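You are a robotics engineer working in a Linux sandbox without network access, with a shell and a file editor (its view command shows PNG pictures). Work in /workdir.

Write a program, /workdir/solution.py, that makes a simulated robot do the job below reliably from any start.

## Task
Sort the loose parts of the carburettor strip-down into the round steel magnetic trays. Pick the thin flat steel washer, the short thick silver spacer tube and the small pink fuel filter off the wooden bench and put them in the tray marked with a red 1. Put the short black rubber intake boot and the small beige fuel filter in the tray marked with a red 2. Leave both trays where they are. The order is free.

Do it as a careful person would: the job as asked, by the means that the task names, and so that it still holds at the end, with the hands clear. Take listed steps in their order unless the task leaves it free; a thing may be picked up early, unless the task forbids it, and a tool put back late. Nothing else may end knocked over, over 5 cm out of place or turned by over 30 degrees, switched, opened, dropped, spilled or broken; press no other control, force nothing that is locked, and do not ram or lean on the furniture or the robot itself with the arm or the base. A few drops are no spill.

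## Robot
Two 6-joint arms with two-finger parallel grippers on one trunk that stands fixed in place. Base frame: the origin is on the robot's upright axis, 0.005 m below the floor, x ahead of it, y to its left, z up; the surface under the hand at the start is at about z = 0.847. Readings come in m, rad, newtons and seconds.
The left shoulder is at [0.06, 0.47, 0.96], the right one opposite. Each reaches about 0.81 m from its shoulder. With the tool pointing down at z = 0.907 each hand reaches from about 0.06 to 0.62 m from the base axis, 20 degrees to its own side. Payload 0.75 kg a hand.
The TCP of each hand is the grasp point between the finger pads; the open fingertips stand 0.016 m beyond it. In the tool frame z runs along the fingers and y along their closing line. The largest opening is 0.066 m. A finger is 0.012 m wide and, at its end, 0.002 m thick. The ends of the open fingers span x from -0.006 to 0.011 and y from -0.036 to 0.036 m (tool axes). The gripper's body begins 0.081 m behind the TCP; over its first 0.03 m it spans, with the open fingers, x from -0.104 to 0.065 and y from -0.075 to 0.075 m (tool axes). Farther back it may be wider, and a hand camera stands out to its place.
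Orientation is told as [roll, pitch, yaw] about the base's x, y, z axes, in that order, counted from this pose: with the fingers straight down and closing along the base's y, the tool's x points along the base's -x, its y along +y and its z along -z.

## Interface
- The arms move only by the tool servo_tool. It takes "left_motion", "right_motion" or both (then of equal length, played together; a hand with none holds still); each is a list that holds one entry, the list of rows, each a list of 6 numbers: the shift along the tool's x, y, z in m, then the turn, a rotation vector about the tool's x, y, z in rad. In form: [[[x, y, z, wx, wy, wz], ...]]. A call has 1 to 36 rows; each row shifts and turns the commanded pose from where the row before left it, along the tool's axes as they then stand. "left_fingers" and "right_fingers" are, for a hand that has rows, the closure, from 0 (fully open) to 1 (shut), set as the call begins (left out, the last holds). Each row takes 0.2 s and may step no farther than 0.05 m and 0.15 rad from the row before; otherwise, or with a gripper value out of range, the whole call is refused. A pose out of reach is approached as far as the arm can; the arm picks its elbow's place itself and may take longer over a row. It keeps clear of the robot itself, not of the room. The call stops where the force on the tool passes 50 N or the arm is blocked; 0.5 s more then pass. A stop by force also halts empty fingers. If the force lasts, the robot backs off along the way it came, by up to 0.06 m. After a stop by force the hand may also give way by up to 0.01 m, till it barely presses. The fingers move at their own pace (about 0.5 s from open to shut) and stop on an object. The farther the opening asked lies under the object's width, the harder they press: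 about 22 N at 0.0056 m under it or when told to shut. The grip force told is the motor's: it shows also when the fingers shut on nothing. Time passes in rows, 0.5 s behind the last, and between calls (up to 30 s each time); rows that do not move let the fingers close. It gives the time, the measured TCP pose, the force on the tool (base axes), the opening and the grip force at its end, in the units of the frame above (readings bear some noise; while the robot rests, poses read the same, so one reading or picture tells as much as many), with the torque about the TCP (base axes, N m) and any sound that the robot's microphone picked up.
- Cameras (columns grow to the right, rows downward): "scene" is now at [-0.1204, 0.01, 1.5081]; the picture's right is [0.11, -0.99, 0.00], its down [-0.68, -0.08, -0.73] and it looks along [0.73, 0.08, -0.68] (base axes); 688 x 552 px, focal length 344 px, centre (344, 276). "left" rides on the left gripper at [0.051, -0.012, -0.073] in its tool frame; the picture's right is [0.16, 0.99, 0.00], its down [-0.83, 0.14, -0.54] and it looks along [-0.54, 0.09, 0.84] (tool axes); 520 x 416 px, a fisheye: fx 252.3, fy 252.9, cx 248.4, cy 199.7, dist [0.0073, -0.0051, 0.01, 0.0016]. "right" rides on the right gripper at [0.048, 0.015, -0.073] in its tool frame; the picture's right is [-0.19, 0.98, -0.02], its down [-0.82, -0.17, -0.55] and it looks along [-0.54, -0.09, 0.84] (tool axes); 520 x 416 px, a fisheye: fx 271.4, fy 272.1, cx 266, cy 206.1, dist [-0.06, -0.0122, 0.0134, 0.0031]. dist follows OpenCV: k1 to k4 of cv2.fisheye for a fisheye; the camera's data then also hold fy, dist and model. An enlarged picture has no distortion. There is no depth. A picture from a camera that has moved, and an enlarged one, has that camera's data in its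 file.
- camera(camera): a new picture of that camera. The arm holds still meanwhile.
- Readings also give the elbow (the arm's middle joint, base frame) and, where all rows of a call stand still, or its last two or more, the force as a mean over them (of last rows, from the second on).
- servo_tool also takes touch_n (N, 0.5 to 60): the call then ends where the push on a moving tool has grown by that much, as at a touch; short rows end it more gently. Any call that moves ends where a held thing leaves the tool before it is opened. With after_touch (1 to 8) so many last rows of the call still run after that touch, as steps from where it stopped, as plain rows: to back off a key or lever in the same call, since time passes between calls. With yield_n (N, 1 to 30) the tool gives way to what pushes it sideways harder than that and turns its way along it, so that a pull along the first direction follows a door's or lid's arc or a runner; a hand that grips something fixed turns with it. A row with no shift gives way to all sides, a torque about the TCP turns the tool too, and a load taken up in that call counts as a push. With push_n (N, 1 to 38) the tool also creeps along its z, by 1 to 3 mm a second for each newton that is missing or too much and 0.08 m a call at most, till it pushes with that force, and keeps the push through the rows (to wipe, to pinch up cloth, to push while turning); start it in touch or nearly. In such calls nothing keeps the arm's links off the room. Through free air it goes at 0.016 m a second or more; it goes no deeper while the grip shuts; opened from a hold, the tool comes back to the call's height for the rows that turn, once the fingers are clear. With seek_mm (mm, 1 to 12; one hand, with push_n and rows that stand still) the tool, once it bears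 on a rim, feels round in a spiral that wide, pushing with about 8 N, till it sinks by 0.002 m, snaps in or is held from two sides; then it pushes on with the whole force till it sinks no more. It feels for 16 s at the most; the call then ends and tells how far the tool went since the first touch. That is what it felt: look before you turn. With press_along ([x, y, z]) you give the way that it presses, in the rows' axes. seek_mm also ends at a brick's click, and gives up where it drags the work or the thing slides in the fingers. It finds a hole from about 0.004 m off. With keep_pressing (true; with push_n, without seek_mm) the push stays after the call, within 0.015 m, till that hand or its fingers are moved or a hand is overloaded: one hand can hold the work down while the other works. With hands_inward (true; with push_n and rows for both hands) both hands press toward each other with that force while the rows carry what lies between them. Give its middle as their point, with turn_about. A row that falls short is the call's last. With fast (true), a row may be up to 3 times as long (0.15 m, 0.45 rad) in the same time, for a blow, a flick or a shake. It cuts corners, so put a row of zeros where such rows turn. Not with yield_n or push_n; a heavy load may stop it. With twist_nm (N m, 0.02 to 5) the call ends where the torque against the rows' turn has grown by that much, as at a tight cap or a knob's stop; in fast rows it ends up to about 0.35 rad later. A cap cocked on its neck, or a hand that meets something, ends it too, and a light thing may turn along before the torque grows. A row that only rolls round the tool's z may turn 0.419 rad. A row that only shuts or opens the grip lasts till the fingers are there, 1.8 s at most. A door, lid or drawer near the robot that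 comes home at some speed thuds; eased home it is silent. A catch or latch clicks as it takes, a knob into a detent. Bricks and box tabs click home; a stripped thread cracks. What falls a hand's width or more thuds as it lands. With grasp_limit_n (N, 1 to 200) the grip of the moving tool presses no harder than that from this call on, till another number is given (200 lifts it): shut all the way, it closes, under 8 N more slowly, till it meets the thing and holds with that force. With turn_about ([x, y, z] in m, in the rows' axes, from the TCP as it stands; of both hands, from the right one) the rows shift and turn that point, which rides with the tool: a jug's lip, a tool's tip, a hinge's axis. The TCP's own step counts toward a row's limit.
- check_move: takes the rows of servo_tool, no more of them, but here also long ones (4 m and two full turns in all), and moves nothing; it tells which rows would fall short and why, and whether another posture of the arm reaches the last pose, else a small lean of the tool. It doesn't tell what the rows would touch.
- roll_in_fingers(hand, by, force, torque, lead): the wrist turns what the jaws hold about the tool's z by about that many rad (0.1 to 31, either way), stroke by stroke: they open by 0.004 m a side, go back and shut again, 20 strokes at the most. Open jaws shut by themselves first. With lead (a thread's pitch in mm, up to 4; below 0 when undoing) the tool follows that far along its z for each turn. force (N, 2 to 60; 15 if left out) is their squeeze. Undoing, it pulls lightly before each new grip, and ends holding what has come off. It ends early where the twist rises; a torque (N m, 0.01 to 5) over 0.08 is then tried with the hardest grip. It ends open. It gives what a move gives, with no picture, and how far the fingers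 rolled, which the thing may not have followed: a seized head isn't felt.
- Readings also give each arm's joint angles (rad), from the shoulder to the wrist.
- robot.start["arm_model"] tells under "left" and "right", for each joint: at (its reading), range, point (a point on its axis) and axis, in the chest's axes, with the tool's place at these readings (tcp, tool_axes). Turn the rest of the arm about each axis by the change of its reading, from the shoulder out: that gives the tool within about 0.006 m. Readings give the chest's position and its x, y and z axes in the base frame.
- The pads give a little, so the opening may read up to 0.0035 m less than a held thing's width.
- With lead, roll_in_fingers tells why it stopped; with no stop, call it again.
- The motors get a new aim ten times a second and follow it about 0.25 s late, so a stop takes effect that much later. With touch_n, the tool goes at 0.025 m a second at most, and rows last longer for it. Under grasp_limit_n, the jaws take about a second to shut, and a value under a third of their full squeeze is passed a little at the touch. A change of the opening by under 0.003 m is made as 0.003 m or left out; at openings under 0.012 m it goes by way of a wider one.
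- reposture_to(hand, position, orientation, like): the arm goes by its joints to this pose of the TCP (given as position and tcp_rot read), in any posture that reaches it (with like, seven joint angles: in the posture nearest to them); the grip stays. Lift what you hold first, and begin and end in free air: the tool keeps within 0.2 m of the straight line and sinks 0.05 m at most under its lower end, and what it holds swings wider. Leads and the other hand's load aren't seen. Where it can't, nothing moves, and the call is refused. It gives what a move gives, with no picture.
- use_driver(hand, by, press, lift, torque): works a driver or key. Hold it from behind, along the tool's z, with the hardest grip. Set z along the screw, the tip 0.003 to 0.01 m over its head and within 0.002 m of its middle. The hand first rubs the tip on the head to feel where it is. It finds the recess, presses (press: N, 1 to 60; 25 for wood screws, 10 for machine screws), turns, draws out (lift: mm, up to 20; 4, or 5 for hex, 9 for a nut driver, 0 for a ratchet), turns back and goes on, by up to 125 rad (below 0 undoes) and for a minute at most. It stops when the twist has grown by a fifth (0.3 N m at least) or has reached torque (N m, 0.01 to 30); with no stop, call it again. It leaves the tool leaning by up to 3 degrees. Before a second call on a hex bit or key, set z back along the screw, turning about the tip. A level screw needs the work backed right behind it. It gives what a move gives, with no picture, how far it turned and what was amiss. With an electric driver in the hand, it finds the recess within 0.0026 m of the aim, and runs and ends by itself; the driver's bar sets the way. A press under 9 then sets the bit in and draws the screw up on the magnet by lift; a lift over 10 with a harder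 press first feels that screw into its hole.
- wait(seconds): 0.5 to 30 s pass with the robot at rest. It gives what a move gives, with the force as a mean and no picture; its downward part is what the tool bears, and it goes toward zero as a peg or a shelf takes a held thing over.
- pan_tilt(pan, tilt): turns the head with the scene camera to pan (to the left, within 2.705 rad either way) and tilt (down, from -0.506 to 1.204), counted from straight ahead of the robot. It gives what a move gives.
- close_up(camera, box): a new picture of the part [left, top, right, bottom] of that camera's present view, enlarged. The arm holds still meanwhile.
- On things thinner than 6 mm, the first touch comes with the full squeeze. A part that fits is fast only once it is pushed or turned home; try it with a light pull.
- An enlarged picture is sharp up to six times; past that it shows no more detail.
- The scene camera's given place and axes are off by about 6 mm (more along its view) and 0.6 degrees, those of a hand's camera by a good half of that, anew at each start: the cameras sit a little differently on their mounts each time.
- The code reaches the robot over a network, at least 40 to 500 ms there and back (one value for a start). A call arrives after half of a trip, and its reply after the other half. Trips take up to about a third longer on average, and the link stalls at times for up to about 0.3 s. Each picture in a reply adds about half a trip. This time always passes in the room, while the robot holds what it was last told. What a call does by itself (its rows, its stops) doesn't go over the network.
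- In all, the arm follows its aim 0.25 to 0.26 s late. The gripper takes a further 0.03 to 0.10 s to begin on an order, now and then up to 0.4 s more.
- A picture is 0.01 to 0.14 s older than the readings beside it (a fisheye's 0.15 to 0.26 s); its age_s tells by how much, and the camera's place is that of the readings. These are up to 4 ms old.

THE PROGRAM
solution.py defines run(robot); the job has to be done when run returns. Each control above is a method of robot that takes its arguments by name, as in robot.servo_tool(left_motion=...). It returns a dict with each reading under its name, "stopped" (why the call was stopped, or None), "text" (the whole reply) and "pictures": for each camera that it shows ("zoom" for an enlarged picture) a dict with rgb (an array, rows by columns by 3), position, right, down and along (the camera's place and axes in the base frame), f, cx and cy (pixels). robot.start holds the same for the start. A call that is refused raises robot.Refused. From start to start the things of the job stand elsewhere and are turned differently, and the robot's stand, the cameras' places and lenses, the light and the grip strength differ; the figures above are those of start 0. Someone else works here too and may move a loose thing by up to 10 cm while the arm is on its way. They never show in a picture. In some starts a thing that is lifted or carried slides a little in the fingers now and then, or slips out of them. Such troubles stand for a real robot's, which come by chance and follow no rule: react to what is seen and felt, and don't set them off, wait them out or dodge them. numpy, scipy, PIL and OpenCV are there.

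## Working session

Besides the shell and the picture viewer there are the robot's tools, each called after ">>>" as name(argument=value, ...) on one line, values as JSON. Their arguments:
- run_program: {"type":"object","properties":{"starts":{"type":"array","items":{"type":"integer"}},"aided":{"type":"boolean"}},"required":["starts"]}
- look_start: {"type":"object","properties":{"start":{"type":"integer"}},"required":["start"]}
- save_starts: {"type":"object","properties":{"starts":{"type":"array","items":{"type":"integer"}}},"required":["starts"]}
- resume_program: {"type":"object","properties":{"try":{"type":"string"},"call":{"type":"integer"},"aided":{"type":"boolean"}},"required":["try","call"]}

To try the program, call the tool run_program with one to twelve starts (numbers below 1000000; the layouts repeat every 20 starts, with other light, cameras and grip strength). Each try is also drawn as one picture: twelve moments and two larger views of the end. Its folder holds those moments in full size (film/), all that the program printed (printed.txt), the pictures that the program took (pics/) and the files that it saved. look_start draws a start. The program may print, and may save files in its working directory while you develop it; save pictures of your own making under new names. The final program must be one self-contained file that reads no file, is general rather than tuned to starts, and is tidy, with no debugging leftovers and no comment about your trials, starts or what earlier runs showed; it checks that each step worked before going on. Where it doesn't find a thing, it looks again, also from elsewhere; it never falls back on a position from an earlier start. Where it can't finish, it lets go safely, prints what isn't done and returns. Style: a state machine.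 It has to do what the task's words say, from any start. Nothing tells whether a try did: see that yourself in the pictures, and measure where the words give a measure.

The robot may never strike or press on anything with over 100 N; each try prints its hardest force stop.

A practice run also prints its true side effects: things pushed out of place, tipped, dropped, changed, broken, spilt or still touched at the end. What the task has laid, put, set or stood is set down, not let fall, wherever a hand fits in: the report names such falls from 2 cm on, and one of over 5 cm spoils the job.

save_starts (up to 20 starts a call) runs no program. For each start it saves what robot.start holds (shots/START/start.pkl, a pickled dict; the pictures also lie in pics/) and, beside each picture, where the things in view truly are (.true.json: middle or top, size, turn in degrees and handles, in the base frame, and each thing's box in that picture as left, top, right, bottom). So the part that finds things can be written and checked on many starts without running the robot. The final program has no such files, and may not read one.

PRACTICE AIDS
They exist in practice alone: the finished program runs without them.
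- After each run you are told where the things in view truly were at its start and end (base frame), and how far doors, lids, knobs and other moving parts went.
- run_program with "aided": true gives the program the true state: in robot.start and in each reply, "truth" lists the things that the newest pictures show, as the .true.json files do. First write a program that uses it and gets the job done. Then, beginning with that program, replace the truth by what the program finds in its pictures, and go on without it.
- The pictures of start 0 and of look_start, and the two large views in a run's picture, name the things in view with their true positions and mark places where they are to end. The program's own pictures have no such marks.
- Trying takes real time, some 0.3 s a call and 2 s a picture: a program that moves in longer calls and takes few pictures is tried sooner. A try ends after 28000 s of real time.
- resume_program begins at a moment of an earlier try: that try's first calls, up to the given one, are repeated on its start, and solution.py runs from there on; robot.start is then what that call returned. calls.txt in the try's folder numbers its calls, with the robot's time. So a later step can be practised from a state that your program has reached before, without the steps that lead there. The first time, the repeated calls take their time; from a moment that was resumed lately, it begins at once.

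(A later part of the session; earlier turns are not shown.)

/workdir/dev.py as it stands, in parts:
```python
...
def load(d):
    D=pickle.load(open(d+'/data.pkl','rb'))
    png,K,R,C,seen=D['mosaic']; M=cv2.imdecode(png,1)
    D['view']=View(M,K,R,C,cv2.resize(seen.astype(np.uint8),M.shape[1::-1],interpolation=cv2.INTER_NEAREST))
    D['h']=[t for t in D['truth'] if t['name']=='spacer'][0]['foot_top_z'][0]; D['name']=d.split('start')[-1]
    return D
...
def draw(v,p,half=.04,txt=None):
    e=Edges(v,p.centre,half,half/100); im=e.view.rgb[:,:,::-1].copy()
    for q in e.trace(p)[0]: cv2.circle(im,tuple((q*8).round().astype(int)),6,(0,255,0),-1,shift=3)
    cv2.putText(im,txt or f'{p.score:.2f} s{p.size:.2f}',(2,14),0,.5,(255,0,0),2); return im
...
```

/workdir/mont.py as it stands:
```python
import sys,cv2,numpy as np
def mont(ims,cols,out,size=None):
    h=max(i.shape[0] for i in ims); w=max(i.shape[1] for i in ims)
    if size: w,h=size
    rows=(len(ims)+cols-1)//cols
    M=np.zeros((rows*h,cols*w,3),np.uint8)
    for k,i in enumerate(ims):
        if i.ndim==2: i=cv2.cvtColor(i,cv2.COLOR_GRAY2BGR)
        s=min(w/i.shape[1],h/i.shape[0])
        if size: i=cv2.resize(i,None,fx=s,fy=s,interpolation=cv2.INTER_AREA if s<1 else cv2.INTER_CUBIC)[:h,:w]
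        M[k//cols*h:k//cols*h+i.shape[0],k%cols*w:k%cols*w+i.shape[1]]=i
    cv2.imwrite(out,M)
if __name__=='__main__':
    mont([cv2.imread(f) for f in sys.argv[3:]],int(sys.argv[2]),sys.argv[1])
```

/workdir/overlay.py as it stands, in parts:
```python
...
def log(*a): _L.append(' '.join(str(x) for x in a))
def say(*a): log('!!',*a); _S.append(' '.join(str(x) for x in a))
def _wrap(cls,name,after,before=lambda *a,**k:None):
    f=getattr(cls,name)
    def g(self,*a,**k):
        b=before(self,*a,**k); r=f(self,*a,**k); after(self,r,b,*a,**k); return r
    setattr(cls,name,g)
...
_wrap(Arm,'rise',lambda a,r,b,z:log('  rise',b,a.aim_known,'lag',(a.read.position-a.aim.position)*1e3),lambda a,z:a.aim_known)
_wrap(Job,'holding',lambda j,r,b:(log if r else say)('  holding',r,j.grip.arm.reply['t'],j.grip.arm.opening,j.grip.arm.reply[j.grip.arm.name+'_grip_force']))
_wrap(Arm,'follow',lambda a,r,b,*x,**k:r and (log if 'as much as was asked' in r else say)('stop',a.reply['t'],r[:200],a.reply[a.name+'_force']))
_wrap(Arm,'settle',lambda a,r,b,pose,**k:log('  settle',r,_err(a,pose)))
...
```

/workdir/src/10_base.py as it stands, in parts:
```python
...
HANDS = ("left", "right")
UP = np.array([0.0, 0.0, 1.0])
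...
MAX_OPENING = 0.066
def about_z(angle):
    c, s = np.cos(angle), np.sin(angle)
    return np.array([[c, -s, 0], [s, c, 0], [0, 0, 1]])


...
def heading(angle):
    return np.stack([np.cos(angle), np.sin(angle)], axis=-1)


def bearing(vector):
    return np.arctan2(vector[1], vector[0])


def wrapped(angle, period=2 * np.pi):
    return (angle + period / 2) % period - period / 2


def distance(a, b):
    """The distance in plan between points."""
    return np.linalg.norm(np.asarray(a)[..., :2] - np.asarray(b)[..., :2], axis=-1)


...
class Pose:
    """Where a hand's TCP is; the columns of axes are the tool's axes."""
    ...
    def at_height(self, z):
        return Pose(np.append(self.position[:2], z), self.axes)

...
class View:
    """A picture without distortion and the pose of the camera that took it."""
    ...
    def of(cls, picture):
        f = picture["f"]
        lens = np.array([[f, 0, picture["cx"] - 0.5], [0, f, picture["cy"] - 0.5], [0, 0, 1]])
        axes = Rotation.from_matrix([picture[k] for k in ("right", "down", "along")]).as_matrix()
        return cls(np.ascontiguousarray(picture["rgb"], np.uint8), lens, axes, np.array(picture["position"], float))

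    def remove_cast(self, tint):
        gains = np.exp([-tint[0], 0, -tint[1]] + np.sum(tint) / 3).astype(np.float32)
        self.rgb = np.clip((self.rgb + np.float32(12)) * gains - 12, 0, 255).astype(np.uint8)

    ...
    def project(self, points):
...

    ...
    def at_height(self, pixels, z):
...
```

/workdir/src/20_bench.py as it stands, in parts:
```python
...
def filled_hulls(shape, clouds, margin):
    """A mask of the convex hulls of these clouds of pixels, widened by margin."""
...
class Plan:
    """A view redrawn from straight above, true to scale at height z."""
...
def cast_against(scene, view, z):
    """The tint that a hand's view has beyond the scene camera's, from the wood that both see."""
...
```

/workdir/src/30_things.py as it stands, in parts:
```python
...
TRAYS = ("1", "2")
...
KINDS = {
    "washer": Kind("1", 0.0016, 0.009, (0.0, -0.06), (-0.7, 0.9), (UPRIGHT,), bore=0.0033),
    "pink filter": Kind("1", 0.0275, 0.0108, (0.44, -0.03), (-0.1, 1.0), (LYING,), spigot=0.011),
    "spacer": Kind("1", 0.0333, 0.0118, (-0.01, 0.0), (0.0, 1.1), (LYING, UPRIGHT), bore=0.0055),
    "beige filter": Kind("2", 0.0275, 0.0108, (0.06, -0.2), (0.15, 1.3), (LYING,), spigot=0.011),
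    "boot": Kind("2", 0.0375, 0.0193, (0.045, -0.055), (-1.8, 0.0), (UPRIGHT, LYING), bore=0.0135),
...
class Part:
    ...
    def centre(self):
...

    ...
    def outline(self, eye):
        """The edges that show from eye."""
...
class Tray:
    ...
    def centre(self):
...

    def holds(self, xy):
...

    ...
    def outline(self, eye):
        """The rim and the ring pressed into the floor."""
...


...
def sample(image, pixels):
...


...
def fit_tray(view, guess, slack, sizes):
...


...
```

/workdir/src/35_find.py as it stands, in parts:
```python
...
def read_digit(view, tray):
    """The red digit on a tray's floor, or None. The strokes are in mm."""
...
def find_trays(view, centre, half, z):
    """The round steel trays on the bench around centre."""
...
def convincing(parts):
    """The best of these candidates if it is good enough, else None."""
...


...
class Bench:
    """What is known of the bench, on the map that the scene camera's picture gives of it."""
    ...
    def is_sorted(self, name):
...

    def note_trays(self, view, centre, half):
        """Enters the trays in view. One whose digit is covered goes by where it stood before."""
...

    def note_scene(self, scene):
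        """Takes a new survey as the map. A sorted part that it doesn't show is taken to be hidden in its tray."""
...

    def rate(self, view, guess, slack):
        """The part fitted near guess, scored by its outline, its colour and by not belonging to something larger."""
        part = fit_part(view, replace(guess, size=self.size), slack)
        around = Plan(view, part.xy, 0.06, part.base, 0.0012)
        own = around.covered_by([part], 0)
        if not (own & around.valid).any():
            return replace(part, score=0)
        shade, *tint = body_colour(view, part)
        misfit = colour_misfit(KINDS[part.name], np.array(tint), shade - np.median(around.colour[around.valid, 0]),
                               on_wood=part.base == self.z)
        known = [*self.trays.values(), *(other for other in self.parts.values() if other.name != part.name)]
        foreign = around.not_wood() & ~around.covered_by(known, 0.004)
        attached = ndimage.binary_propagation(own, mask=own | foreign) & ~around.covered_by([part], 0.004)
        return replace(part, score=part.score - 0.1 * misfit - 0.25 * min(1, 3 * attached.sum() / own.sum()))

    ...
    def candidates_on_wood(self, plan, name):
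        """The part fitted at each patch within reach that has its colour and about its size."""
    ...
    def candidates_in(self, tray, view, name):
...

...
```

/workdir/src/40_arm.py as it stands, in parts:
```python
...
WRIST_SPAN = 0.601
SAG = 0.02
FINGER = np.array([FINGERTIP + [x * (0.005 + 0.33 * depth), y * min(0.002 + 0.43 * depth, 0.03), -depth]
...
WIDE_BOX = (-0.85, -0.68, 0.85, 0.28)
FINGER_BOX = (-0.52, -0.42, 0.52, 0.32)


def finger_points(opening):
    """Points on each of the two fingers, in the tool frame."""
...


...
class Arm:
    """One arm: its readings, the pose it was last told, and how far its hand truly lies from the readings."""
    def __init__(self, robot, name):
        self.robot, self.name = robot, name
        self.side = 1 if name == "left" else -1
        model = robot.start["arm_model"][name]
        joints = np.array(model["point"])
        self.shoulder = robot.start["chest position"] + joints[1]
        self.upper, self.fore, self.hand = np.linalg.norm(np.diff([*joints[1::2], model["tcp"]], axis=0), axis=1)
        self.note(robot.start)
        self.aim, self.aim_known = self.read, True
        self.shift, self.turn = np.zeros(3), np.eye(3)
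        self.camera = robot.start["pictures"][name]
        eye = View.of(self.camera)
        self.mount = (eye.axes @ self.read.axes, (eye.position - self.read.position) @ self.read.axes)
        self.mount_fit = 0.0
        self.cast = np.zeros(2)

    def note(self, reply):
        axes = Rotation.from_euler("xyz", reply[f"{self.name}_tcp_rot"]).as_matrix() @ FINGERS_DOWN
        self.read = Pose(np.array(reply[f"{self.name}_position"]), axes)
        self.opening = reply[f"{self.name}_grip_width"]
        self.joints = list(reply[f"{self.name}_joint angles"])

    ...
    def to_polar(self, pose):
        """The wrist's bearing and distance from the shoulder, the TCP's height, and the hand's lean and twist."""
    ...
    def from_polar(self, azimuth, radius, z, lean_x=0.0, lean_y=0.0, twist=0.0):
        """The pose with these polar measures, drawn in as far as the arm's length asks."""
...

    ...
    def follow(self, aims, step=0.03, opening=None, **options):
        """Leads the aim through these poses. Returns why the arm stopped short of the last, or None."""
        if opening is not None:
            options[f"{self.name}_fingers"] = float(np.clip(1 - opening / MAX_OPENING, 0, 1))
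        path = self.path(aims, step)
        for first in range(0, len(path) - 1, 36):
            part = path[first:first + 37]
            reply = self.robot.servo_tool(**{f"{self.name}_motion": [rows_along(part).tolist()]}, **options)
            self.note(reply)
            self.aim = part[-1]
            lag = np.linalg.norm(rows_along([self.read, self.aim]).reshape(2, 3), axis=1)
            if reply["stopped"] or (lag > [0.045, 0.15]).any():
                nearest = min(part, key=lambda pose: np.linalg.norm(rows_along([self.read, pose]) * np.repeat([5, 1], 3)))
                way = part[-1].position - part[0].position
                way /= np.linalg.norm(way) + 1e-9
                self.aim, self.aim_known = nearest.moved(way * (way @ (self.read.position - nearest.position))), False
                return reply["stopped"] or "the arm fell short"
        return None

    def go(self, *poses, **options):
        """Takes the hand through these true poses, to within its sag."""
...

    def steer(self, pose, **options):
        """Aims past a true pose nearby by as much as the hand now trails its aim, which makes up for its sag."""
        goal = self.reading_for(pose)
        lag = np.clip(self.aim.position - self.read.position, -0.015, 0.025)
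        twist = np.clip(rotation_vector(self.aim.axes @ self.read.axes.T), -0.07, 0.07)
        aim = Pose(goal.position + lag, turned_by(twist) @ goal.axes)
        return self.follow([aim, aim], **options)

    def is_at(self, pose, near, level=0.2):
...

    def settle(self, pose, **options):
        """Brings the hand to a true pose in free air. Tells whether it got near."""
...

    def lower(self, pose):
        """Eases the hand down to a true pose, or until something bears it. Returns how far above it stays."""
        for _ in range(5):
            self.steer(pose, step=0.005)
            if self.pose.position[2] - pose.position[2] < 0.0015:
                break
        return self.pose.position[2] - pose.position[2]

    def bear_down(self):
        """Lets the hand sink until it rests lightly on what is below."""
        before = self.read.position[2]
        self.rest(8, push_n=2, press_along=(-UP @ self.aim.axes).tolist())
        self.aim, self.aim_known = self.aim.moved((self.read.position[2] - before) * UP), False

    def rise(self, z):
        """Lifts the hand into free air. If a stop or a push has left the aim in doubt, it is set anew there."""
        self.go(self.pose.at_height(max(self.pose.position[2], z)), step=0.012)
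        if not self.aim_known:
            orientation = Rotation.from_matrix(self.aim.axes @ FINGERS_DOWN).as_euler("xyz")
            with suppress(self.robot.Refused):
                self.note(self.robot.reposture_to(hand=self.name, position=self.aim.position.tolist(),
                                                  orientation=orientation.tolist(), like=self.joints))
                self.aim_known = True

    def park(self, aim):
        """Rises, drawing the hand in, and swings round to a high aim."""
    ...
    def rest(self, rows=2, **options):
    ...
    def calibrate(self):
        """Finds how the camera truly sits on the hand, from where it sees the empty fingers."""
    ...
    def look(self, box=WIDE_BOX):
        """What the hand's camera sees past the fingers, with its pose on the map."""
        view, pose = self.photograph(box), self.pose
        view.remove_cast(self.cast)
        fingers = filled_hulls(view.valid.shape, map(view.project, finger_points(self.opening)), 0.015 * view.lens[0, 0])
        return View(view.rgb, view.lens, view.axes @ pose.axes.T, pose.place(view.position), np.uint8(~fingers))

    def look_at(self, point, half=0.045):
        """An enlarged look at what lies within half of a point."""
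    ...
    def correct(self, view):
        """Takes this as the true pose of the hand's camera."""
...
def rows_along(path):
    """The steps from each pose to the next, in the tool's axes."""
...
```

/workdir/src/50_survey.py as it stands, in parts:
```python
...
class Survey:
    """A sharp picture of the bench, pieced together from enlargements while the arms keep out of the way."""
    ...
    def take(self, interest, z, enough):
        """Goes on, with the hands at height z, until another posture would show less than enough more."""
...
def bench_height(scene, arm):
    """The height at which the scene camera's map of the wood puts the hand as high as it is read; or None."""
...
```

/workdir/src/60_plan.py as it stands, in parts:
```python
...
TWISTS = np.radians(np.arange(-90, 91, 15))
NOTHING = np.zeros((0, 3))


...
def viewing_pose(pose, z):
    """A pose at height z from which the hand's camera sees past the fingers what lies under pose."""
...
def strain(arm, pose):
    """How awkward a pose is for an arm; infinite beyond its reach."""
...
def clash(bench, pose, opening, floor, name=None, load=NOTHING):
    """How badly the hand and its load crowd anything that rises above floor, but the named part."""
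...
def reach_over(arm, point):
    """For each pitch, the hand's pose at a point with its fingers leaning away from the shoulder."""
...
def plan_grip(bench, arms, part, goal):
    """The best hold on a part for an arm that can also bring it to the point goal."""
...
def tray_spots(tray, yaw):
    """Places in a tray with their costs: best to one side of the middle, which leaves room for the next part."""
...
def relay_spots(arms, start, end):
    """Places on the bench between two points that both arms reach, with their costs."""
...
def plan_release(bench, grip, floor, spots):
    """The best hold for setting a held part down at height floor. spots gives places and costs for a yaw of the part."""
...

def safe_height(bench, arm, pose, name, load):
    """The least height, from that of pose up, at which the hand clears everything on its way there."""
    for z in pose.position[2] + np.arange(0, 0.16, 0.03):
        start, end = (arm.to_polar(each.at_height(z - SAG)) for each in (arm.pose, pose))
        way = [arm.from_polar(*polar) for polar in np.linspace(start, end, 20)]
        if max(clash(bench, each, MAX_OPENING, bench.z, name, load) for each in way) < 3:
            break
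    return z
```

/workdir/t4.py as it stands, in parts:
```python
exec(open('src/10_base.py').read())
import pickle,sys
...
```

```bash
cd /workdir && cat > ed.py <<'E'
def sub(f,a,b,n=1):
    f={'base':'src/10_base.py','bench':'src/20_bench.py','things':'src/30_things.py','find':'src/35_find.py','arm':'src/40_arm.py','survey':'src/50_survey.py','plan':'src/60_plan.py','job':'src/70_job.py'}.get(f,f)
    s=open(f).read(); assert s.count(a)>=1,(f,a); assert n==0 or s.count(a)==1,('many',f,a); open(f,'w').write(s.replace(a,b))
E
python3 - <<'E'
from ed import sub
sub('arm','SAG = 0.02','SAG = 0.04')
sub('arm','FINGER_BOX = (-0.52, -0.42, 0.52, 0.32)\n','FINGER_BOX = (-0.52, -0.42, 0.52, 0.32)\nNOTHING = np.zeros((0, 3))\n')
sub('plan','NOTHING = np.zeros((0, 3))\n','')
sub('arm',"        self.cast = np.zeros(2)\n","        self.cast = np.zeros(2)\n        self.load = NOTHING\n")
sub('arm',"""        self.joints = list(""","""        self.borne = reply[f"{self.name}_force"][2]
        self.joints = list(""")
sub('arm',"""            lag = np.linalg.norm(rows_along([self.read, self.aim]).reshape(2, 3), axis=1)
            if reply["stopped"] or (lag > [0.045, 0.15]).any():
                nearest = min(part, key=lambda pose: np.linalg.norm(rows_along([self.read, pose]) * np.repeat([5, 1], 3)))
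                way = part[-1].position - part[0].position
                way /= np.linalg.norm(way) + 1e-9
                self.aim, self.aim_known = nearest.moved(way * (way @ (self.read.position - nearest.position))), False
                return reply["stopped"] or "the arm fell short"
""","""            short = "out of reach" in reply["text"]
            self.aim_known &= not (short or reply["stopped"])
            if reply["stopped"] or short and (np.abs(rows_along([self.read, self.aim])) > np.repeat([0.03, 0.1], 3)).any():
                self.aim = self.read
                return reply["stopped"] or "the arm fell short"
""")
sub('arm',"-0.015, 0.025)","-0.018, 0.035)")
sub('arm',"""        for _ in range(5):
            self.steer(pose, step=0.005)
            if self.pose.position[2] - pose.position[2] < 0.0015:
                break
        return self.pose.position[2] - pose.position[2]
""","""        above = np.inf
        for _ in range(5):
            stopped = self.steer(pose, step=0.005)
            before, above = above, self.pose.position[2] - pose.position[2]
            if stopped or above < 0.0015 or (self.borne > 9 and before - above < 0.001):
                break
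        return above
""")
sub('arm',"""        \"\"\"Lets the hand sink until it rests lightly on what is below.\"\"\"
        before = self.read.position[2]
        self.rest(8, push_n=2, press_along=(-UP @ self.aim.axes).tolist())
        self.aim, self.aim_known = self.aim.moved((self.read.position[2] - before) * UP), False
""","""        \"\"\"Lets the hand sink until it rests lightly on what is below.\"\"\"
        for _ in range(4):
            before = self.read.position[2]
            self.rest(8, push_n=2, press_along=(-UP @ self.aim.axes).tolist())
            sunk = before - self.read.position[2]
            self.aim, self.aim_known = self.aim.moved(-sunk * UP), False
            if sunk < 0.001:
                break
""")
sub('arm',"""        self.go(self.pose.at_height(max(self.pose.position[2], z)), step=0.012)
""","""        self.follow([self.aim.at_height(max(self.aim.position[2], z - self.shift[2]))], step=0.012)
""")
sub('arm',"""        fingers = filled_hulls(view.valid.shape, map(view.project, finger_points(self.opening)), 0.015 * view.lens[0, 0])
""","""        clouds = [view.project(points) for points in (*finger_points(self.opening), self.load) if len(points)]
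        fingers = filled_hulls(view.valid.shape, clouds, 0.015 * view.lens[0, 0])
""")
sub('arm',"sees past the fingers, with","sees past the fingers and their load, with")
sub('find','''    def rate(self''','''    def rescale(self, factor, point, to):
        """Scales the whole map about a point and moves that point to another."""
        def mapped(place):
            return (to + factor * (np.resize(place, 3) - point))[:len(place)]

        self.z = mapped([0, 0, self.z])[2]
        for things in (self.trays, self.parts):
            for key, thing in things.items():
                things[key] = replace(thing, xy=mapped(thing.xy), base=mapped([0, 0, thing.base])[2], size=factor * thing.size)
        plan = self.clutter.plan
        plan.corner, plan.cell, plan.z = mapped(plan.corner), factor * plan.cell, self.z
        self.scene.position = mapped(self.scene.position)

    def rate(self''')
sub('plan','''def safe_height(bench, arm, pose, name, load):
    """The least height, from that of pose up, at which the hand clears everything on its way there."""
    for z in pose.position[2] + np.arange(0, 0.16, 0.03):''','''def safe_height(bench, arm, pose):
    """The least height, from that of pose up, at which the hand clears everything on its way there, even if it sags."""
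    for z in pose.position[2] + np.arange(0, 0.17, 0.02):''')
sub('plan',"clash(bench, each, MAX_OPENING, bench.z, name, load) for each in way) < 3","clash(bench, each, MAX_OPENING, bench.z, load=arm.load) for each in way) < 1")
E
cat > src/70_job.py <<'E'


GRIP_FORCE = 10
MOST_APPROACHES = 8
HOVER = 0.1


class State(Enum):
    SURVEY = auto()
    MEASURE = auto()
    CHOOSE = auto()
    SEARCH = auto()
    APPROACH = auto()
    GRASP = auto()
    CARRY = auto()
    RELEASE = auto()
    CHECK = auto()
    FINISH = auto()
    DONE = auto()


class Job:
    """The state machine. Each state has a method of its name, which returns the next state."""

    def __init__(self, robot):
        self.robot = robot
        self.arms = [Arm(robot, name) for name in HANDS]
        self.top = np.clip(max(arm.read.position[2] for arm in self.arms), 1.15, 1.21)
        self.scene = View.of(robot.start["pictures"]["scene"])
        self.bench = self.grip = self.place = None
        self.entered, self.approaches, self.trays_missed = Counter(), Counter(), Counter()
        self.surveyed = self.scaled = self.sure_of_height = False
        self.breadth, self.relay = 0.35, []

    def run(self):
        state = State.SURVEY
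        while state is not State.DONE:
            self.entered[state] += 1
            state = getattr(self, state.name.lower())()

    def survey(self):
        """Maps the bench with the scene camera."""
        survey, eye = Survey(self.robot, self.arms, self.robot.start["pictures"]["scene"]), self.scene.position
        interest = survey.interest([self.bench.z] if self.bench else [0.83, 0.99], self.breadth)
        self.scene, self.surveyed = survey.take(interest, self.top, 0.01 / self.breadth), True
        self.scene.position = eye
        if self.bench is None:
            return State.MEASURE
        self.bench.note_scene(self.scene)
        return State.CHOOSE

    def measure(self):
        """Finds the bench's height from where a hand's camera and the scene camera see the same wood."""
        middle = self.scene.at_height(self.scene.lens[:2, 2], 0.9)
        for swing, arm in product((0, 0.4, -0.4), sorted(self.arms, key=lambda arm: distance(arm.shoulder, middle))):
            self.make_room(arm)
            aim = arm.from_polar(bearing(middle - arm.shoulder) + swing, 0.36, self.top, lean_y=-0.3)
            arm.follow([aim, aim])
            arm.calibrate()
            z = bench_height(self.scene, arm)
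            if z is not None:
                self.bench = Bench(self.scene, z, [arm.shoulder for arm in self.arms])
                self.bench.note_scene(self.scene)
                return State.CHOOSE
        return State.FINISH

    def choose(self):
        """Picks the next part and the hold on it, or decides to look again."""
        bench = self.bench
        for name in self.unsorted():
            if name in bench.parts and KINDS[name].tray in bench.trays and self.approaches[name] < MOST_APPROACHES:
                if self.plan(bench.parts[name], self.arms):
                    return State.APPROACH
        if not self.surveyed:
            return State.SURVEY
        missing = any(name not in bench.parts for name in KINDS) or any(digit not in bench.trays for digit in TRAYS)
        return State.SEARCH if missing and self.entered[State.SEARCH] < 3 else State.FINISH

    def search(self):
        """Looks with the hands' cameras for what the scene camera doesn't show, first behind the trays."""
        bench, eye = self.bench, self.scene.position[:2]
        spots = [bench.trays[digit].xy + 0.06 * heading(bearing(bench.trays[digit].xy - eye)) for digit in TRAYS if digit in bench.trays]
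        spots += [bench.middle + about_z(bearing(self.scene.axes[2]))[:2, :2] @ [ahead, aside]
                  for ahead, aside in product((-0.12, 0.05), (0.3, 0.1, -0.1, -0.3))]
        known = len(bench.parts) + len(bench.trays)
        for xy in spots:
            arm, view = self.look_down_on(xy)
            if view:
                bench.note_trays(view, xy, 0.25)
                for name in [name for name in KINDS if name not in bench.parts]:
                    self.spot(arm, view, name)
            if len(bench.parts) + len(bench.trays) > known:
                return State.CHOOSE
        self.breadth *= 1.5
        return State.SURVEY

    def approach(self):
        """Goes over the part and makes sure that it is still there."""
        arm, bench, name = self.grip.arm, self.bench, self.grip.part.name
        self.approaches[name] += 1
        self.surveyed = False
        if not self.travel(arm, viewing_pose(self.grip.pose, bench.z + HOVER)):
            return State.CHOOSE
        arm.calibrate()
        view = self.localise(arm, 0.06) or arm.look()
        if not (self.confirm(arm, name) or self.spot(arm, view, name)):
            return State.SURVEY
        moved = distance(bench.parts[name].xy, self.grip.part.xy) > 0.02
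        return State.GRASP if not moved and self.plan(bench.parts[name], [arm]) else State.CHOOSE

    def grasp(self):
        """Takes a last look from just above the part, closes on it and lifts it."""
        grip, bench = self.grip, self.bench
        arm, part = grip.arm, grip.part
        self.travel(arm, grip.pose.at_height(bench.z + HOVER))
        if arm.settle(grip.pose.moved(0.03 * UP), opening=grip.opening):
            located = self.localise(arm, 0.02)
            seen = self.confirm(arm, part.name)
            if seen and (part.upright or abs(wrapped(seen.yaw - part.yaw, np.pi)) < 0.6):
                if self.reach_down(arm, grip.pose.moved(seen.centre - part.centre), located):
                    arm.rest(6, opening=0, grasp_limit_n=GRIP_FORCE)
                    if self.holding():
                        arm.load = grip.load
                        del bench.parts[part.name]
                        arm.rise(bench.z + HOVER)
                        return State.CARRY
        self.let_go(arm, grip.opening)
        return State.CHOOSE

    def carry(self):
        """Brings the part over its tray, and plans its place there by what the hand's camera shows."""
        arm, digit = self.grip.arm, KINDS[self.grip.part.name].tray
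        self.place = self.plan_place()
        if not self.bring(viewing_pose(self.place.pose, self.carrying_height())):
            return State.SURVEY
        self.sure_of_height = self.localise(arm, 0.05) is not None and self.scaled
        if self.bench.trays[digit].holds(self.place.part.xy):
            missed = not self.inspect_tray(arm, digit)
            self.trays_missed[digit] += missed
            if missed and self.trays_missed[digit] < 3:
                self.place, self.sure_of_height = self.plan_return(), False
            else:
                self.place = self.plan_place()
        return State.RELEASE if self.bring(self.place.pose.at_height(self.carrying_height())) else State.SURVEY

    def release(self):
        """Sets the part down and lets go of it."""
        arm, place, name = self.place.arm, self.place, self.place.part.name
        arm.settle(place.pose.moved(0.035 * UP))
        held = self.holding()
        if held and self.sure_of_height:
            arm.lower(place.pose.moved(0.001 * UP))
        else:
            arm.lower(place.pose.moved(0.012 * UP))
            arm.bear_down()
        self.let_go(arm, place.opening)
        if not held:
            return State.SURVEY
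        self.bench.parts[name] = place.part
        return State.CHECK if self.bench.is_sorted(name) else State.CHOOSE if self.relay else State.SURVEY

    def check(self):
        """Looks whether the part lies in its tray."""
        arm, bench, name = self.place.arm, self.bench, self.place.part.name
        pose = viewing_pose(self.place.pose, bench.z + HOVER + 0.02)
        arm.go(pose, pose, opening=MAX_OPENING)
        self.inspect_tray(arm, KINDS[name].tray)
        return State.CHOOSE if bench.parts[name].score else State.SURVEY

    def finish(self):
        for arm in self.arms:
            arm.follow([arm.aim.at_height(self.top)], opening=MAX_OPENING)
        for name in self.unsorted():
            print(f"Not done: the {name} is not in tray {KINDS[name].tray}.")
        return State.DONE

    def unsorted(self):
        return [name for name in KINDS if not (self.bench and self.bench.is_sorted(name))]

    def plan(self, part, arms):
        """Plans the hold on a part. If no arm reaches both it and its tray, it is first laid where both arms reach."""
        tray = self.bench.trays[KINDS[part.name].tray]
        self.grip = plan_grip(self.bench, arms, part, np.append(tray.xy, tray.floor + 0.02))
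        self.relay = [] if self.grip else relay_spots(self.arms, part.centre, np.append(tray.xy, part.centre[2]))
        if self.relay:
            xy, _ = min(self.relay, key=lambda spot: spot[1])
            self.grip = plan_grip(self.bench, arms, part, np.append(xy, part.centre[2]))
        return self.grip is not None

    def plan_place(self):
        """Where to set the held part down; back where it was if nowhere else will do."""
        bench, grip = self.bench, self.grip
        if self.relay:
            place = plan_release(bench, grip, bench.z, lambda yaw: self.relay)
        else:
            tray = bench.trays[KINDS[grip.part.name].tray]
            place = plan_release(bench, grip, tray.floor, lambda yaw: tray_spots(tray, yaw))
        return place or self.plan_return()

    def plan_return(self):
        return self.grip

    def carrying_height(self):
        """The TCP's height at which the held part passes over a tray's rim."""
        return self.bench.z + 0.05 + SAG + self.place.pose.position[2] - self.place.part.base

    def reach_down(self, arm, pose, located):
        """Brings the open fingers beside the part, for a flat one right onto the bench. Tells whether they got there."""
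        if not self.grip.part.flat:
            return arm.lower(pose) < (0.005 if self.scaled else 0.008)
        camera = arm.pose.place(arm.mount[1])[2] - self.bench.z
        arm.lower(pose.moved((0.004 if self.scaled else 0.008) * UP))
        arm.bear_down()
        early = arm.pose.position[2] - pose.position[2]
        if located and not self.scaled and abs(early) < 0.012:
            self.rescale(1 - early / camera, arm, pose)
        return early < 0.012

    def rescale(self, factor, arm, pose):
        """Gives the map its true scale, now that an arm which it showed at pose has felt the bench."""
        self.bench.rescale(factor, pose.position, arm.read.position)
        self.grip = replace(self.grip, pose=Pose(arm.read.position, pose.axes), part=self.bench.parts[self.grip.part.name])
        for each in self.arms:
            each.shift = np.zeros(3)
        self.scaled = True

    def holding(self):
        return 0.55 * self.grip.width < self.grip.arm.opening < self.grip.width + 0.006

    def bring(self, pose):
        """Takes the held part to pose. If it slips out on the way, the hand is made ready again and False returned."""
        arm = self.grip.arm
        for _ in range(3):
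            if arm.slipped:
                arm.rest(6)
                arm.slipped = False
                if arm.opening < 0.003:
                    self.let_go(arm, MAX_OPENING)
                    return False
            if self.travel(arm, pose) and not arm.slipped:
                break
        return True

    def let_go(self, arm, opening):
        arm.rest(4, opening=opening)
        arm.load, arm.slipped = NOTHING, False
        arm.rise(self.bench.z + HOVER)

    def make_room(self, arm):
        """Takes the other arm to its own side."""
        other, = (each for each in self.arms if each is not arm)
        if other.aim.position[2] < self.top - 0.02 or other.side * other.to_polar(other.aim)[0] < 0.3:
            other.park(other.from_polar(0.4 * other.side, 0.28, self.top))

    def travel(self, arm, pose):
        """Takes a hand over everything on the way to pose. Tells whether it got there."""
        self.make_room(arm)
        if arm.aim.position[2] > self.top - 0.02:
            arm.follow([arm.from_polar(arm.to_polar(pose)[0], 0.3, self.top)])
        z = min(safe_height(self.bench, arm, pose), self.top - 0.03)
        arm.go(arm.pose.at_height(max(z, arm.pose.position[2])), pose.at_height(z), pose, pose, step=0.02 if len(arm.load) else 0.03)
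        return arm.is_at(pose, SAG + 0.01)

    def look_down_on(self, xy):
        point = np.append(xy, self.bench.z + 0.02)
        options = [(strain(arm, pose), arm, pose) for arm in self.arms for pose in reach_over(arm, point)]
        cost, arm, pose = min(options, key=lambda option: option[0])
        if np.isfinite(cost) and self.travel(arm, viewing_pose(pose, self.bench.z + 0.14)):
            arm.rest(opening=MAX_OPENING)
            return arm, self.localise(arm, 0.06)
        return arm, None

    def localise(self, arm, slack):
        """Corrects an arm's pose by what its camera sees of the wood. Returns that view, or None."""
        view = localise(self.scene, arm.look(), self.bench.z, slack)
        if view:
            arm.correct(view)
            cast = cast_against(self.scene, view, self.bench.z)
            view.remove_cast(cast)
            arm.cast = arm.cast + cast
        return view

    def confirm(self, arm, name, guess=None):
        """Looks closely at where a part is thought to be, and enters it if it is there."""
        guess = guess or self.bench.parts[name]
        part = self.bench.confirm(arm.look_at(guess.centre), guess)
        if part:
            self.bench.parts[name] = part
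        return part

    def spot(self, arm, view, name):
        """Looks for a part anywhere in a hand's view, and then closely at what is most like it."""
        bench = self.bench
        likely = list(bench.candidates_on_wood(Plan(view, arm.pose.position, 0.22, bench.z, 0.0015), name))
        for tray in bench.trays.values():
            if distance(tray.xy, arm.pose.position) < 0.15:
                likely += bench.candidates_in(tray, view, name)
        likely.sort(key=lambda part: -part.score)
        return any(self.confirm(arm, name, guess) for guess in likely[:3] if guess.score > 0.3)

    def inspect_tray(self, arm, digit):
        """Enters where a tray and the parts in it now are. Tells whether the tray is about where it was."""
        bench, tray = self.bench, self.bench.trays[digit]
        view = arm.look_at(np.append(tray.xy, tray.floor), 0.09)
        seen = fit_tray(view, tray, 0.03, [tray.size])
        in_sight = sample(view.valid, view.project(seen.outline(view.position)[0])).mean()
        if seen.score < max(0.2, 0.5 * in_sight):
            return False
        bench.trays[digit] = replace(tray, xy=seen.xy)
        for part in [replace(part, xy=part.xy + seen.xy - tray.xy) for part in bench.parts.values() if tray.holds(part.xy)]:
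            found = bench.confirm(view, part) or convincing(bench.candidates_in(seen, view, part.name))
            bench.parts[part.name] = found or part
        return True


def run(robot):
    Job(robot).run()
E
python3 - <<'E'
from ed import sub
sub('job','''        return place or self.plan_return()

    def plan_return(self):
        return self.grip
''','''        return place or grip
''')
sub('job','self.plan_return(), False','self.grip, False')
sub('arm',"        self.load = NOTHING\n","        self.load, self.slipped = NOTHING, False\n")
sub('arm',"""            short = "out""","""            self.slipped |= "left the tool" in reply["text"]
            short = "out""")
sub('overlay.py',"_V=[]\n","""_wrap(Job,'rescale',lambda j,r,b,f,a,p:log('  rescale',round(f,3),f'z{j.bench.z:.3f}',' '.join(f"{k[:4]}@{p.xy[0]:.3f},{p.xy[1]:.3f}" for k,p in j.bench.parts.items())))
_wrap(Job,'inspect_tray',lambda j,r,b,a,d:r or say('tray missed',d))
_V=[]
""")
sub('overlay.py',"(log if 'as much as was asked' in r else say)('stop',a.reply['t'],r[:200]","say('stop',a.reply['t'],r[:75]")
sub('overlay.py',"(log if r else say)('  holding'","r or say('  holding'")
E
sh mk.sh overlay.py
```

```text
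(no output)
```

>>> run_program(starts=[1,4,5,6])

```text
start 1: the program ran to its end; ended at 825 s after 459 calls; force stops 0; side effects: none; picture: runs/011_start1/film.png
truly, at the start (base frame, m): steel washer middle [0.412, 0.156, 0.848], turned -131.0 degrees; magnetic tray 1 top [0.458, 0.032, 0.858], turned -86.0 degrees; intake boot middle [0.37, -0.138, 0.865], turned 28.0 degrees; magnetic tray 2 top [0.572, -0.084, 0.858], turned -86.0 degrees; spacer middle [0.413, 0.281, 0.859], turned 107.0 degrees; fuel filter middle [0.592, 0.173, 0.858], turned -13.0 degrees; fuel filter middle [0.623, -0.216, 0.858], turned -25.0 degrees; magnetic tray middle [0.458, 0.032, 0.865], turned -86.0 degrees; jet spanner middle [0.577, 0.125, 0.849], turned -24.0 degrees; magnetic tray middle [0.572, -0.084, 0.863], turned -86.0 degrees
truly, at the end (base frame, m): steel washer middle [0.445, 0.049, 0.859], turned -114.0 degrees; magnetic tray 1 top [0.458, 0.032, 0.858], turned -86.0 degrees; intake boot middle [0.592, -0.09, 0.876], turned 34.0 degrees; magnetic tray 2 top [0.572, -0.084, 0.858], turned -86.0 degrees; spacer middle [0.478, 0.045, 0.869], turned 132.0 degrees; fuel filter middle [0.443, 0.022, 0.868], turned -50.0 degrees; fuel filter middle [0.554, -0.068, 0.868], turned 51.0 degrees; choke lever middle [0.56, 0.635, 0.917], turned to -0.0 degrees (shut 0.0, open 72.0); float bowl middle [0.563, 0.516, 0.864], turned -78.0 degrees; float bowl middle [0.548, 0.586, 0.864], turned -78.0 degrees; throttle lever middle [0.607, 0.632, 0.944], turned to -0.0 degrees (shut 0.0, open 55.0); top cover middle [0.652, 0.535, 0.946], turned -78.0 degrees; carburettor bank middle [0.589, 0.631, 0.899], turned -78.0 degrees; top cover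 middle [0.637, 0.605, 0.946], turned -78.0 degrees; float bowl middle [0.533, 0.656, 0.864], turned -78.0 degrees; float bowl middle [0.519, 0.726, 0.864], turned -78.0 degrees
truly, parts that move: choke lever turns from 0 (shut) to 72 (open) degrees: -0 at the start, -0 to -0 on the way, -0 at the end; throttle lever turns from 0 (shut) to 55 (open) degrees: -0 at the start, -0 to -0 on the way, -0 at the end; third drain screw turns from 0 (shut) to 360 (open) degrees: 0 at the start, 0 to 0 on the way, 0 at the end; fourth drain screw turns from 0 (shut) to 360 (open) degrees: 0 at the start, 0 to 0 on the way, 0 at the end; caliper slider slides from 0 (shut) to 143 (open) mm: 57 at the start, 57 to 57 on the way, 57 at the end; spray button slides from 0 (shut) to 3 (open) mm: -0 at the start, -0 to -0 on the way, -0 at the end; first drain screw turns from 0 (shut) to 360 (open) degrees: 0 at the start, 0 to 0 on the way, 0 at the end; second drain screw turns from 0 (shut) to 360 (open) degrees: -0 at the start, -0 to -0 on the way, -0 at the end
Not done: the washer is not in tray 1.
Not done: the pink filter is not in tray 1.
Not done: the spacer is not in tray 1.
  holding False 73.5 0.0 12.3; grasp washe -> CHOOSE; choose boot -> SEARCH; search boot -> SURVEY; choose boot -> SEARCH; search boot -> SURVEY; choose boot -> SEARCH; search boot -> SURVEY

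start 4: the program ran to its end; ended at 276 s after 178 calls; force stops 0; side effects: none; picture: runs/011_start4/film.png
truly, at the start (base frame, m): steel washer middle [0.492, -0.248, 0.924], turned 161.0 degrees; magnetic tray 1 top [0.527, -0.393, 0.935], turned -96.0 degrees; intake boot middle [0.467, -0.586, 0.942], turned 125.0 degrees; magnetic tray 2 top [0.61, -0.624, 0.935], turned 105.0 degrees; spacer middle [0.601, -0.262, 0.935], turned 146.0 degrees; fuel filter middle [0.722, -0.275, 0.934], turned -143.0 degrees; fuel filter middle [0.472, -0.758, 0.934], turned 1.0 degrees; magnetic tray middle [0.527, -0.393, 0.942], turned -96.0 degrees
truly, at the end (base frame, m): steel washer middle [0.531, -0.374, 0.935], turned 146.0 degrees; magnetic tray 1 top [0.527, -0.393, 0.935], turned -96.0 degrees; intake boot middle [0.62, -0.6, 0.954], turned 156.0 degrees; magnetic tray 2 top [0.61, -0.624, 0.935], turned 105.0 degrees; spacer middle [0.505, -0.393, 0.947], turned -126.0 degrees; fuel filter middle [0.537, -0.418, 0.946], turned -173.0 degrees; fuel filter middle [0.602, -0.639, 0.946], turned -30.0 degrees; magnetic tray middle [0.527, -0.393, 0.942], turned -96.0 degrees; jet spanner middle [0.703, -0.379, 0.925], turned 33.0 degrees; magnetic tray middle [0.61, -0.624, 0.94], turned 105.0 degrees; brass brush middle [0.809, -0.388, 0.934], turned 32.0 degrees; grease brush middle [0.802, -0.488, 0.928], turned -8.0 degrees
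truly, parts that move: caliper slider slides from 0 (shut) to 154 (open) mm: 61.7 at the start, 61.7 to 61.7 on the way, 61.7 at the end

start 5: the program ran to its end; ended at 368 s after 221 calls; force stops 0; side effects: none; picture: runs/011_start5/film.png
truly, at the start (base frame, m): steel washer middle [0.48, 0.417, 0.971], turned -158.0 degrees; magnetic tray 1 top [0.437, 0.214, 0.982], turned -95.0 degrees; intake boot middle [0.39, 0.072, 0.99], turned -49.0 degrees; magnetic tray 2 top [0.64, 0.046, 0.982], turned -9.0 degrees; spacer middle [0.46, 0.335, 0.983], turned -49.0 degrees; fuel filter middle [0.537, 0.385, 0.981], turned -104.0 degrees; fuel filter middle [0.437, -0.11, 0.981], turned 135.0 degrees; magnetic tray middle [0.437, 0.214, 0.99], turned -95.0 degrees; measuring jug middle [0.641, -0.486, 1.049], turned -109.0 degrees; jet spanner middle [0.646, 0.348, 0.972], turned -6.0 degrees
truly, at the end (base frame, m): steel washer middle [0.428, 0.196, 0.983], turned 166.0 degrees; magnetic tray 1 top [0.437, 0.213, 0.982], turned -95.0 degrees; intake boot middle [0.656, 0.064, 1.002], turned -71.0 degrees; magnetic tray 2 top [0.641, 0.045, 0.982], turned -10.0 degrees; spacer middle [0.413, 0.213, 0.995], turned -95.0 degrees; fuel filter middle [0.451, 0.224, 0.993], turned 145.0 degrees; fuel filter middle [0.621, 0.053, 0.993], turned 142.0 degrees; measuring jug middle [0.641, -0.486, 1.049], turned -109.0 degrees; magnetic tray middle [0.437, 0.213, 0.99], turned -95.0 degrees
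truly, parts that move: fourth drain screw turns from 0 (shut) to 360 (open) degrees: 0 at the start, 0 to 0 on the way, 0 at the end
check washe -> SURVEY

start 6: the program ran to its end; ended at 355 s after 238 calls; force stops 0; side effects: none; picture: runs/011_start6/film.png
truly, at the start (base frame, m): steel washer middle [0.427, 0.204, 0.937], turned -31.0 degrees; magnetic tray 1 top [0.413, 0.034, 0.948], turned -26.0 degrees; intake boot middle [0.39, -0.256, 0.956], turned -119.0 degrees; magnetic tray 2 top [0.6, -0.095, 0.948], turned -93.0 degrees; spacer middle [0.633, 0.291, 0.949], turned 88.0 degrees; fuel filter middle [0.573, 0.306, 0.948], turned -93.0 degrees; fuel filter middle [0.636, -0.23, 0.948], turned 144.0 degrees; magnetic tray middle [0.413, 0.034, 0.956], turned -26.0 degrees; hardened old gasket middle [0.625, -0.415, 0.937]; measuring jug middle [0.656, -0.555, 1.009], turned -145.0 degrees
truly, at the end (base frame, m): steel washer middle [0.414, 0.051, 0.949], turned -14.0 degrees; magnetic tray 1 top [0.415, 0.032, 0.948], turned -27.0 degrees; intake boot middle [0.587, -0.076, 0.968], turned -117.0 degrees; magnetic tray 2 top [0.6, -0.095, 0.948], turned -93.0 degrees; spacer middle [0.457, 0.028, 0.96], turned 85.0 degrees; fuel filter middle [0.402, 0.015, 0.959], turned -47.0 degrees; fuel filter middle [0.604, -0.101, 0.96], turned -146.0 degrees; hardened old gasket middle [0.625, -0.415, 0.937]; measuring jug middle [0.656, -0.555, 1.009], turned -145.0 degrees; float bowl middle [0.68, 0.559, 0.954], turned -86.0 degrees; float bowl middle [0.674, 0.637, 0.954], turned -86.0 degrees; choke lever middle [0.694, 0.689, 1.013], turned to -0.0 degrees (shut 0.0, open 72.0)
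truly, parts that move: choke lever turns from 0 (shut) to 72 (open) degrees: -0 at the start, -0 to -0 on the way, -0 at the end; throttle lever turns from 0 (shut) to 55 (open) degrees: -0 at the start, -0 to -0 on the way, -0 at the end; third drain screw turns from 0 (shut) to 360 (open) degrees: 0 at the start, 0 to 0 on the way, 0 at the end; fourth drain screw turns from 0 (shut) to 360 (open) degrees: 0 at the start, 0 to 0 on the way, 0 at the end; caliper slider slides from 0 (shut) to 157 (open) mm: 62.7 at the start, 62.7 to 62.7 on the way, 62.7 at the end
grasp space -> CHOOSE; grasp beige -> CHOOSE; grasp beige -> CHOOSE
```

```bash
cd /workdir && echo "-- 1"; cut -c1-200 runs/011_start1/log.txt | sed -n '8,27p'; grep -e 'survey' -e 'scene' runs/011_start1/log.txt | head -8| cut -c1-200; echo "-- 5"; grep -B9 -A8 '!! check' runs/011_start5/log.txt | cut -c1-200; echo "-- 6"; grep -B6 '!! grasp' runs/011_start6/log.txt | cut -c1-200; grep -h -e rescale -e 'text' runs/011_start*/log.txt | cut -c1-200
```

```text
-- 1
== approach -> GRASP l washer p5 tw-0 r0.478 w18+8 c2.5
  travel True [-0.8  2.4  1.9][ 0.5 -0.5 -0.3] lag[-0.8  2.4  1.9] F[-12.3, 12.5, -2.7]
  settle True [-0.5 -1.5 -0.8][0.  0.3 0.2] lag[ 1.  -0.7  5.7] F[2.5, -2.1, 5.0]
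  loc [ 2.   0.2 -2.6][ 0.1  0.  -0.2] wrist [ 1.8 -1.  -2.5]
  confirm 1 washer True 0.84 [0.  0.2]
  lower 66.2 [ 0.8 -1.7  0.7][0.2 0.1 0.1] lag[ 1.8 -2.4  6.4] F[1.8, -2.0, 5.8]
  bear [ 0.3  0.2 -0.7][-0.   0.  -0.1] lag[ 2.1 -2.1  6.4] F[-1.2, 1.3, 6.8]
  rescale 0.93 z0.848 wash@0.417,0.151 pink@0.596,0.170 spac@0.417,0.275 beig@0.633,-0.220 boot@0.373,-0.144
!!   holding False 73.5 0.0 12.3
  rise False True lag [ -1.5   0.9 -17.8]
== grasp -> CHOOSE opening 0.034
!! grasp washe -> CHOOSE
== choose -> APPROACH l washer p5 tw-0 r0.464 w17+8 c2.2
  travel True [ -2.2  -0.2 -18.5][-0.1  2.6 -0.1] lag[ -2.2  -0.2 -18.5] F[12.9, -11.9, -1.1]
  loc [ 5.3 -0.9  0.7][0.1 0.  0.2] wrist [ 3.6 -4.1  0.7]
  confirm 2 washer True 0.84 [-7.5  5.6]
== approach -> GRASP l washer p5 tw-0 r0.455 w17+8 c1.9
  travel True [-5.4 -0.1 -5.9][-0.1  1.4 -0.1] lag[-5.4 -0.1 -5.9] F[-12.2, 10.1, -1.0]
  settle True [ 1.1  1.  -0.7][-0.  -0.3  0.1] lag[-0.2  0.7 -3.5] F[0.0, 0.6, 2.7]
  loc [-0.4  0.7  0.4][-0.2 -0.1 -0.2] wrist [-0.4  0.5  0.3]
== survey -> MEASURE 
  confirm scene washer False 0.26 [-2.   1.1]
  confirm scene pink filter False 0.36 [ 1.3 -1.5]
  confirm scene spacer False 0.46 [-1.8  1.8]
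  confirm scene beige filter True 0.58 [-0.7  2.1]
  confirm scene boot True 0.74 [-0.7  3.7]
== survey -> CHOOSE z0.848 s0.96 1234 beig0.58@0.561,-0.071 boot0.74@0.596,-0.095
  confirm scene beige filter True 0.57 [ 0.6 -0. ]
-- 5
  loc [3.4 1.1 1.2][-0.3 -1.9 -0.4] wrist [-2.6  1.6  1.2]
  travel True [-1.5  0.7 -4.2][ 0.   0.5 -0.3] lag[-1.5  0.7 -4.2] F[-18.8, 13.7, -12.5]
== carry -> RELEASE l washer p0 tw2 r0.466 w19+3 c0.0 opening 0.0175
  settle True [ 0.5  0.6 -1.2][-0.1  0.2  0.2] lag[  1.9  -0.5 -22.5] F[12.9, -9.9, 1.1]
  lower 98.7 [0.5 0.6 0.7][ 0.1 -0.4 -0.2] lag[  1.9   1.1 -18.8] F[18.9, -13.0, 6.1]
  rise True True lag [  1.8   0.2 -20.3]
== release -> CHECK 
  confirm 2 washer False 0.41 [ 0.1 -0.1]
== check -> SURVEY 0.00 moved 1
!! check washe -> SURVEY
  confirm scene washer True 0.64 [ 0.5 -0.4]
  confirm scene pink filter True 0.77 [0.5 0.3]
  confirm scene spacer True 0.73 [-0.  -0.1]
  confirm scene beige filter True 0.82 [ 0.1 -0. ]
  confirm scene boot True 0.78 [0.1 0.1]
== survey -> CHOOSE z0.970 s1.10 12 pink0.77@0.541,0.383 spac0.73@0.463,0.334 beig0.82@0.446,-0.117 boot0.78@0.391,0.072 wash0.64@0.433,0.194
== choose -> APPROACH l pink filter p0 tw86 r0.489 w23+8 c1.7
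  travel True [-1.7 -0.8 -5.4][-0.8 -0.1  0.4] lag[-1.7 -0.8 -5.4] F[-26.8, 5.5, -11.9]
-- 6
  settle True [-0.9  0.7 -4. ][-0.2  0.4  0. ] lag[  0.5   2.3 -34.6] F[4.5, -1.0, -7.5]
  loc [ 0.3 -0.  -0.4][0.2 0.1 0.1] wrist [ 0.6  0.5 -0.2]
  confirm 9 spacer True 0.84 [0.1 0.3]
  lower 146.2 [0.1 0.8 5.3][-0.  -0.5  0.1] lag[ -1.8  -1.1 -15. ] F[-13.1, 4.8, -3.6]
  rise True True lag [ -0.8  -1.2 -15.1]
== grasp -> CHOOSE opening 0.0505
!! grasp space -> CHOOSE
--
  settle True [ 0.6 -0.7  1.6][-0.  -0.2  0.1] lag[  1.2   0.4 -26.9] F[21.0, 13.8, 1.9]
  loc [-0.  -0.9 -0. ][-0.   0.   0.2] wrist [ 0.5 -0.8  0. ]
  confirm 18 beige filter True 0.70 [ 0.2 -0.1]
  lower 228.7 [0.3 0.2 6.8][-0.4 -0.2  0.2] lag[-0.4 -2.2 -6.7] F[-13.1, -9.2, -3.6]
  rise True True lag [ 2.  -1.6 -2.5]
== grasp -> CHOOSE opening 0.04
!! grasp beige -> CHOOSE
--
  settle True [ 0.8 -1.1 -0.6][-0.  -0.3  0.2] lag[  2.7   1.5 -25.7] F[27.0, 17.7, 4.1]
  loc [-0.1 -1.   0. ][-0.   0.1  0.2] wrist [ 0.7 -1.1  0.3]
  confirm 20 beige filter True 0.69 [-0.2  0. ]
  lower 248.0 [0.5 0.5 5. ][-0.3 -0.5  0.3] lag[ 0.5 -1.5 -4.4] F[10.9, 6.7, 6.0]
  rise True True lag [ 0.6 -1.  -2.3]
== grasp -> CHOOSE opening 0.04
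!! grasp beige -> CHOOSE
  rescale 0.93 z0.848 wash@0.417,0.151 pink@0.596,0.170 spac@0.417,0.275 beig@0.633,-0.220 boot@0.373,-0.144
  rescale 0.975 z0.923 wash@0.496,-0.249 pink@0.727,-0.276 spac@0.605,-0.262 beig@0.477,-0.757 boot@0.472,-0.587
  rescale 1.009 z0.970 wash@0.481,0.415 pink@0.540,0.383 spac@0.463,0.334 beig@0.446,-0.117 boot@0.391,0.071
  rescale 1.03 z0.936 wash@0.426,0.202 pink@0.574,0.303 spac@0.634,0.289 beig@0.634,-0.236 boot@0.386,-0.257
```

```bash
cd /workdir && for d in runs/009_start* runs/011_start*; do echo -n "$d "; grep -o 'lag \?\[[^]]*\]' $d/log.txt | tr -d '[]' | awk '{v=$NF; if(v<a)a=v; if(v>b)b=v} END{print a,b}'; done; cat >> dev.py <<'E'
def scene(d,k):
    jpg,K,R,C,valid=pickle.load(open(f'{d}/scene{k}.pkl','rb'))['mosaic']; M=cv2.imdecode(jpg,1)
    return View(M,K,R,C,cv2.resize(valid,M.shape[1::-1],interpolation=cv2.INTER_NEAREST))
E
cat > t22.py <<'E'
from dev import *
v=scene('runs/011_start1',2); z=.848
T=find_trays(v,v.position[:2]+.7*heading(bearing(v.axes[2])),.7,z)
ims=[]
for t in T:
    print(t,read_digit(v,t)); ims.append(draw(v,t,.09))
im=v.rgb[:,:,::-1].copy(); im[v.valid==0]//=2
mont(ims+[im[:1400]],5,'v/a.png',(320,320))
E
python3 t22.py
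```

```text
runs/009_start0 -36.9 8.5
runs/009_start1 -36.1 24.1
runs/009_start2 -36.8 10.7
runs/009_start3 -23.8 19.3
runs/011_start1 -36. 7.3
runs/011_start4 -43.6 5.8
runs/011_start5 -39.6 4.3
runs/011_start6 -35.6 7.7
Tray(xy=array([0.46440804, 0.02655236]), base=0.848, size=np.float64(0.9565836060200914), depth=np.float64(0.02424420570157208), score=np.float64(0.7687905878390666)) None
Tray(xy=array([ 0.57922648, -0.08648186]), base=0.848, size=np.float64(0.9545995963166202), depth=np.float64(0.01974439309057415), score=np.float64(0.7494508220814189)) 1
```

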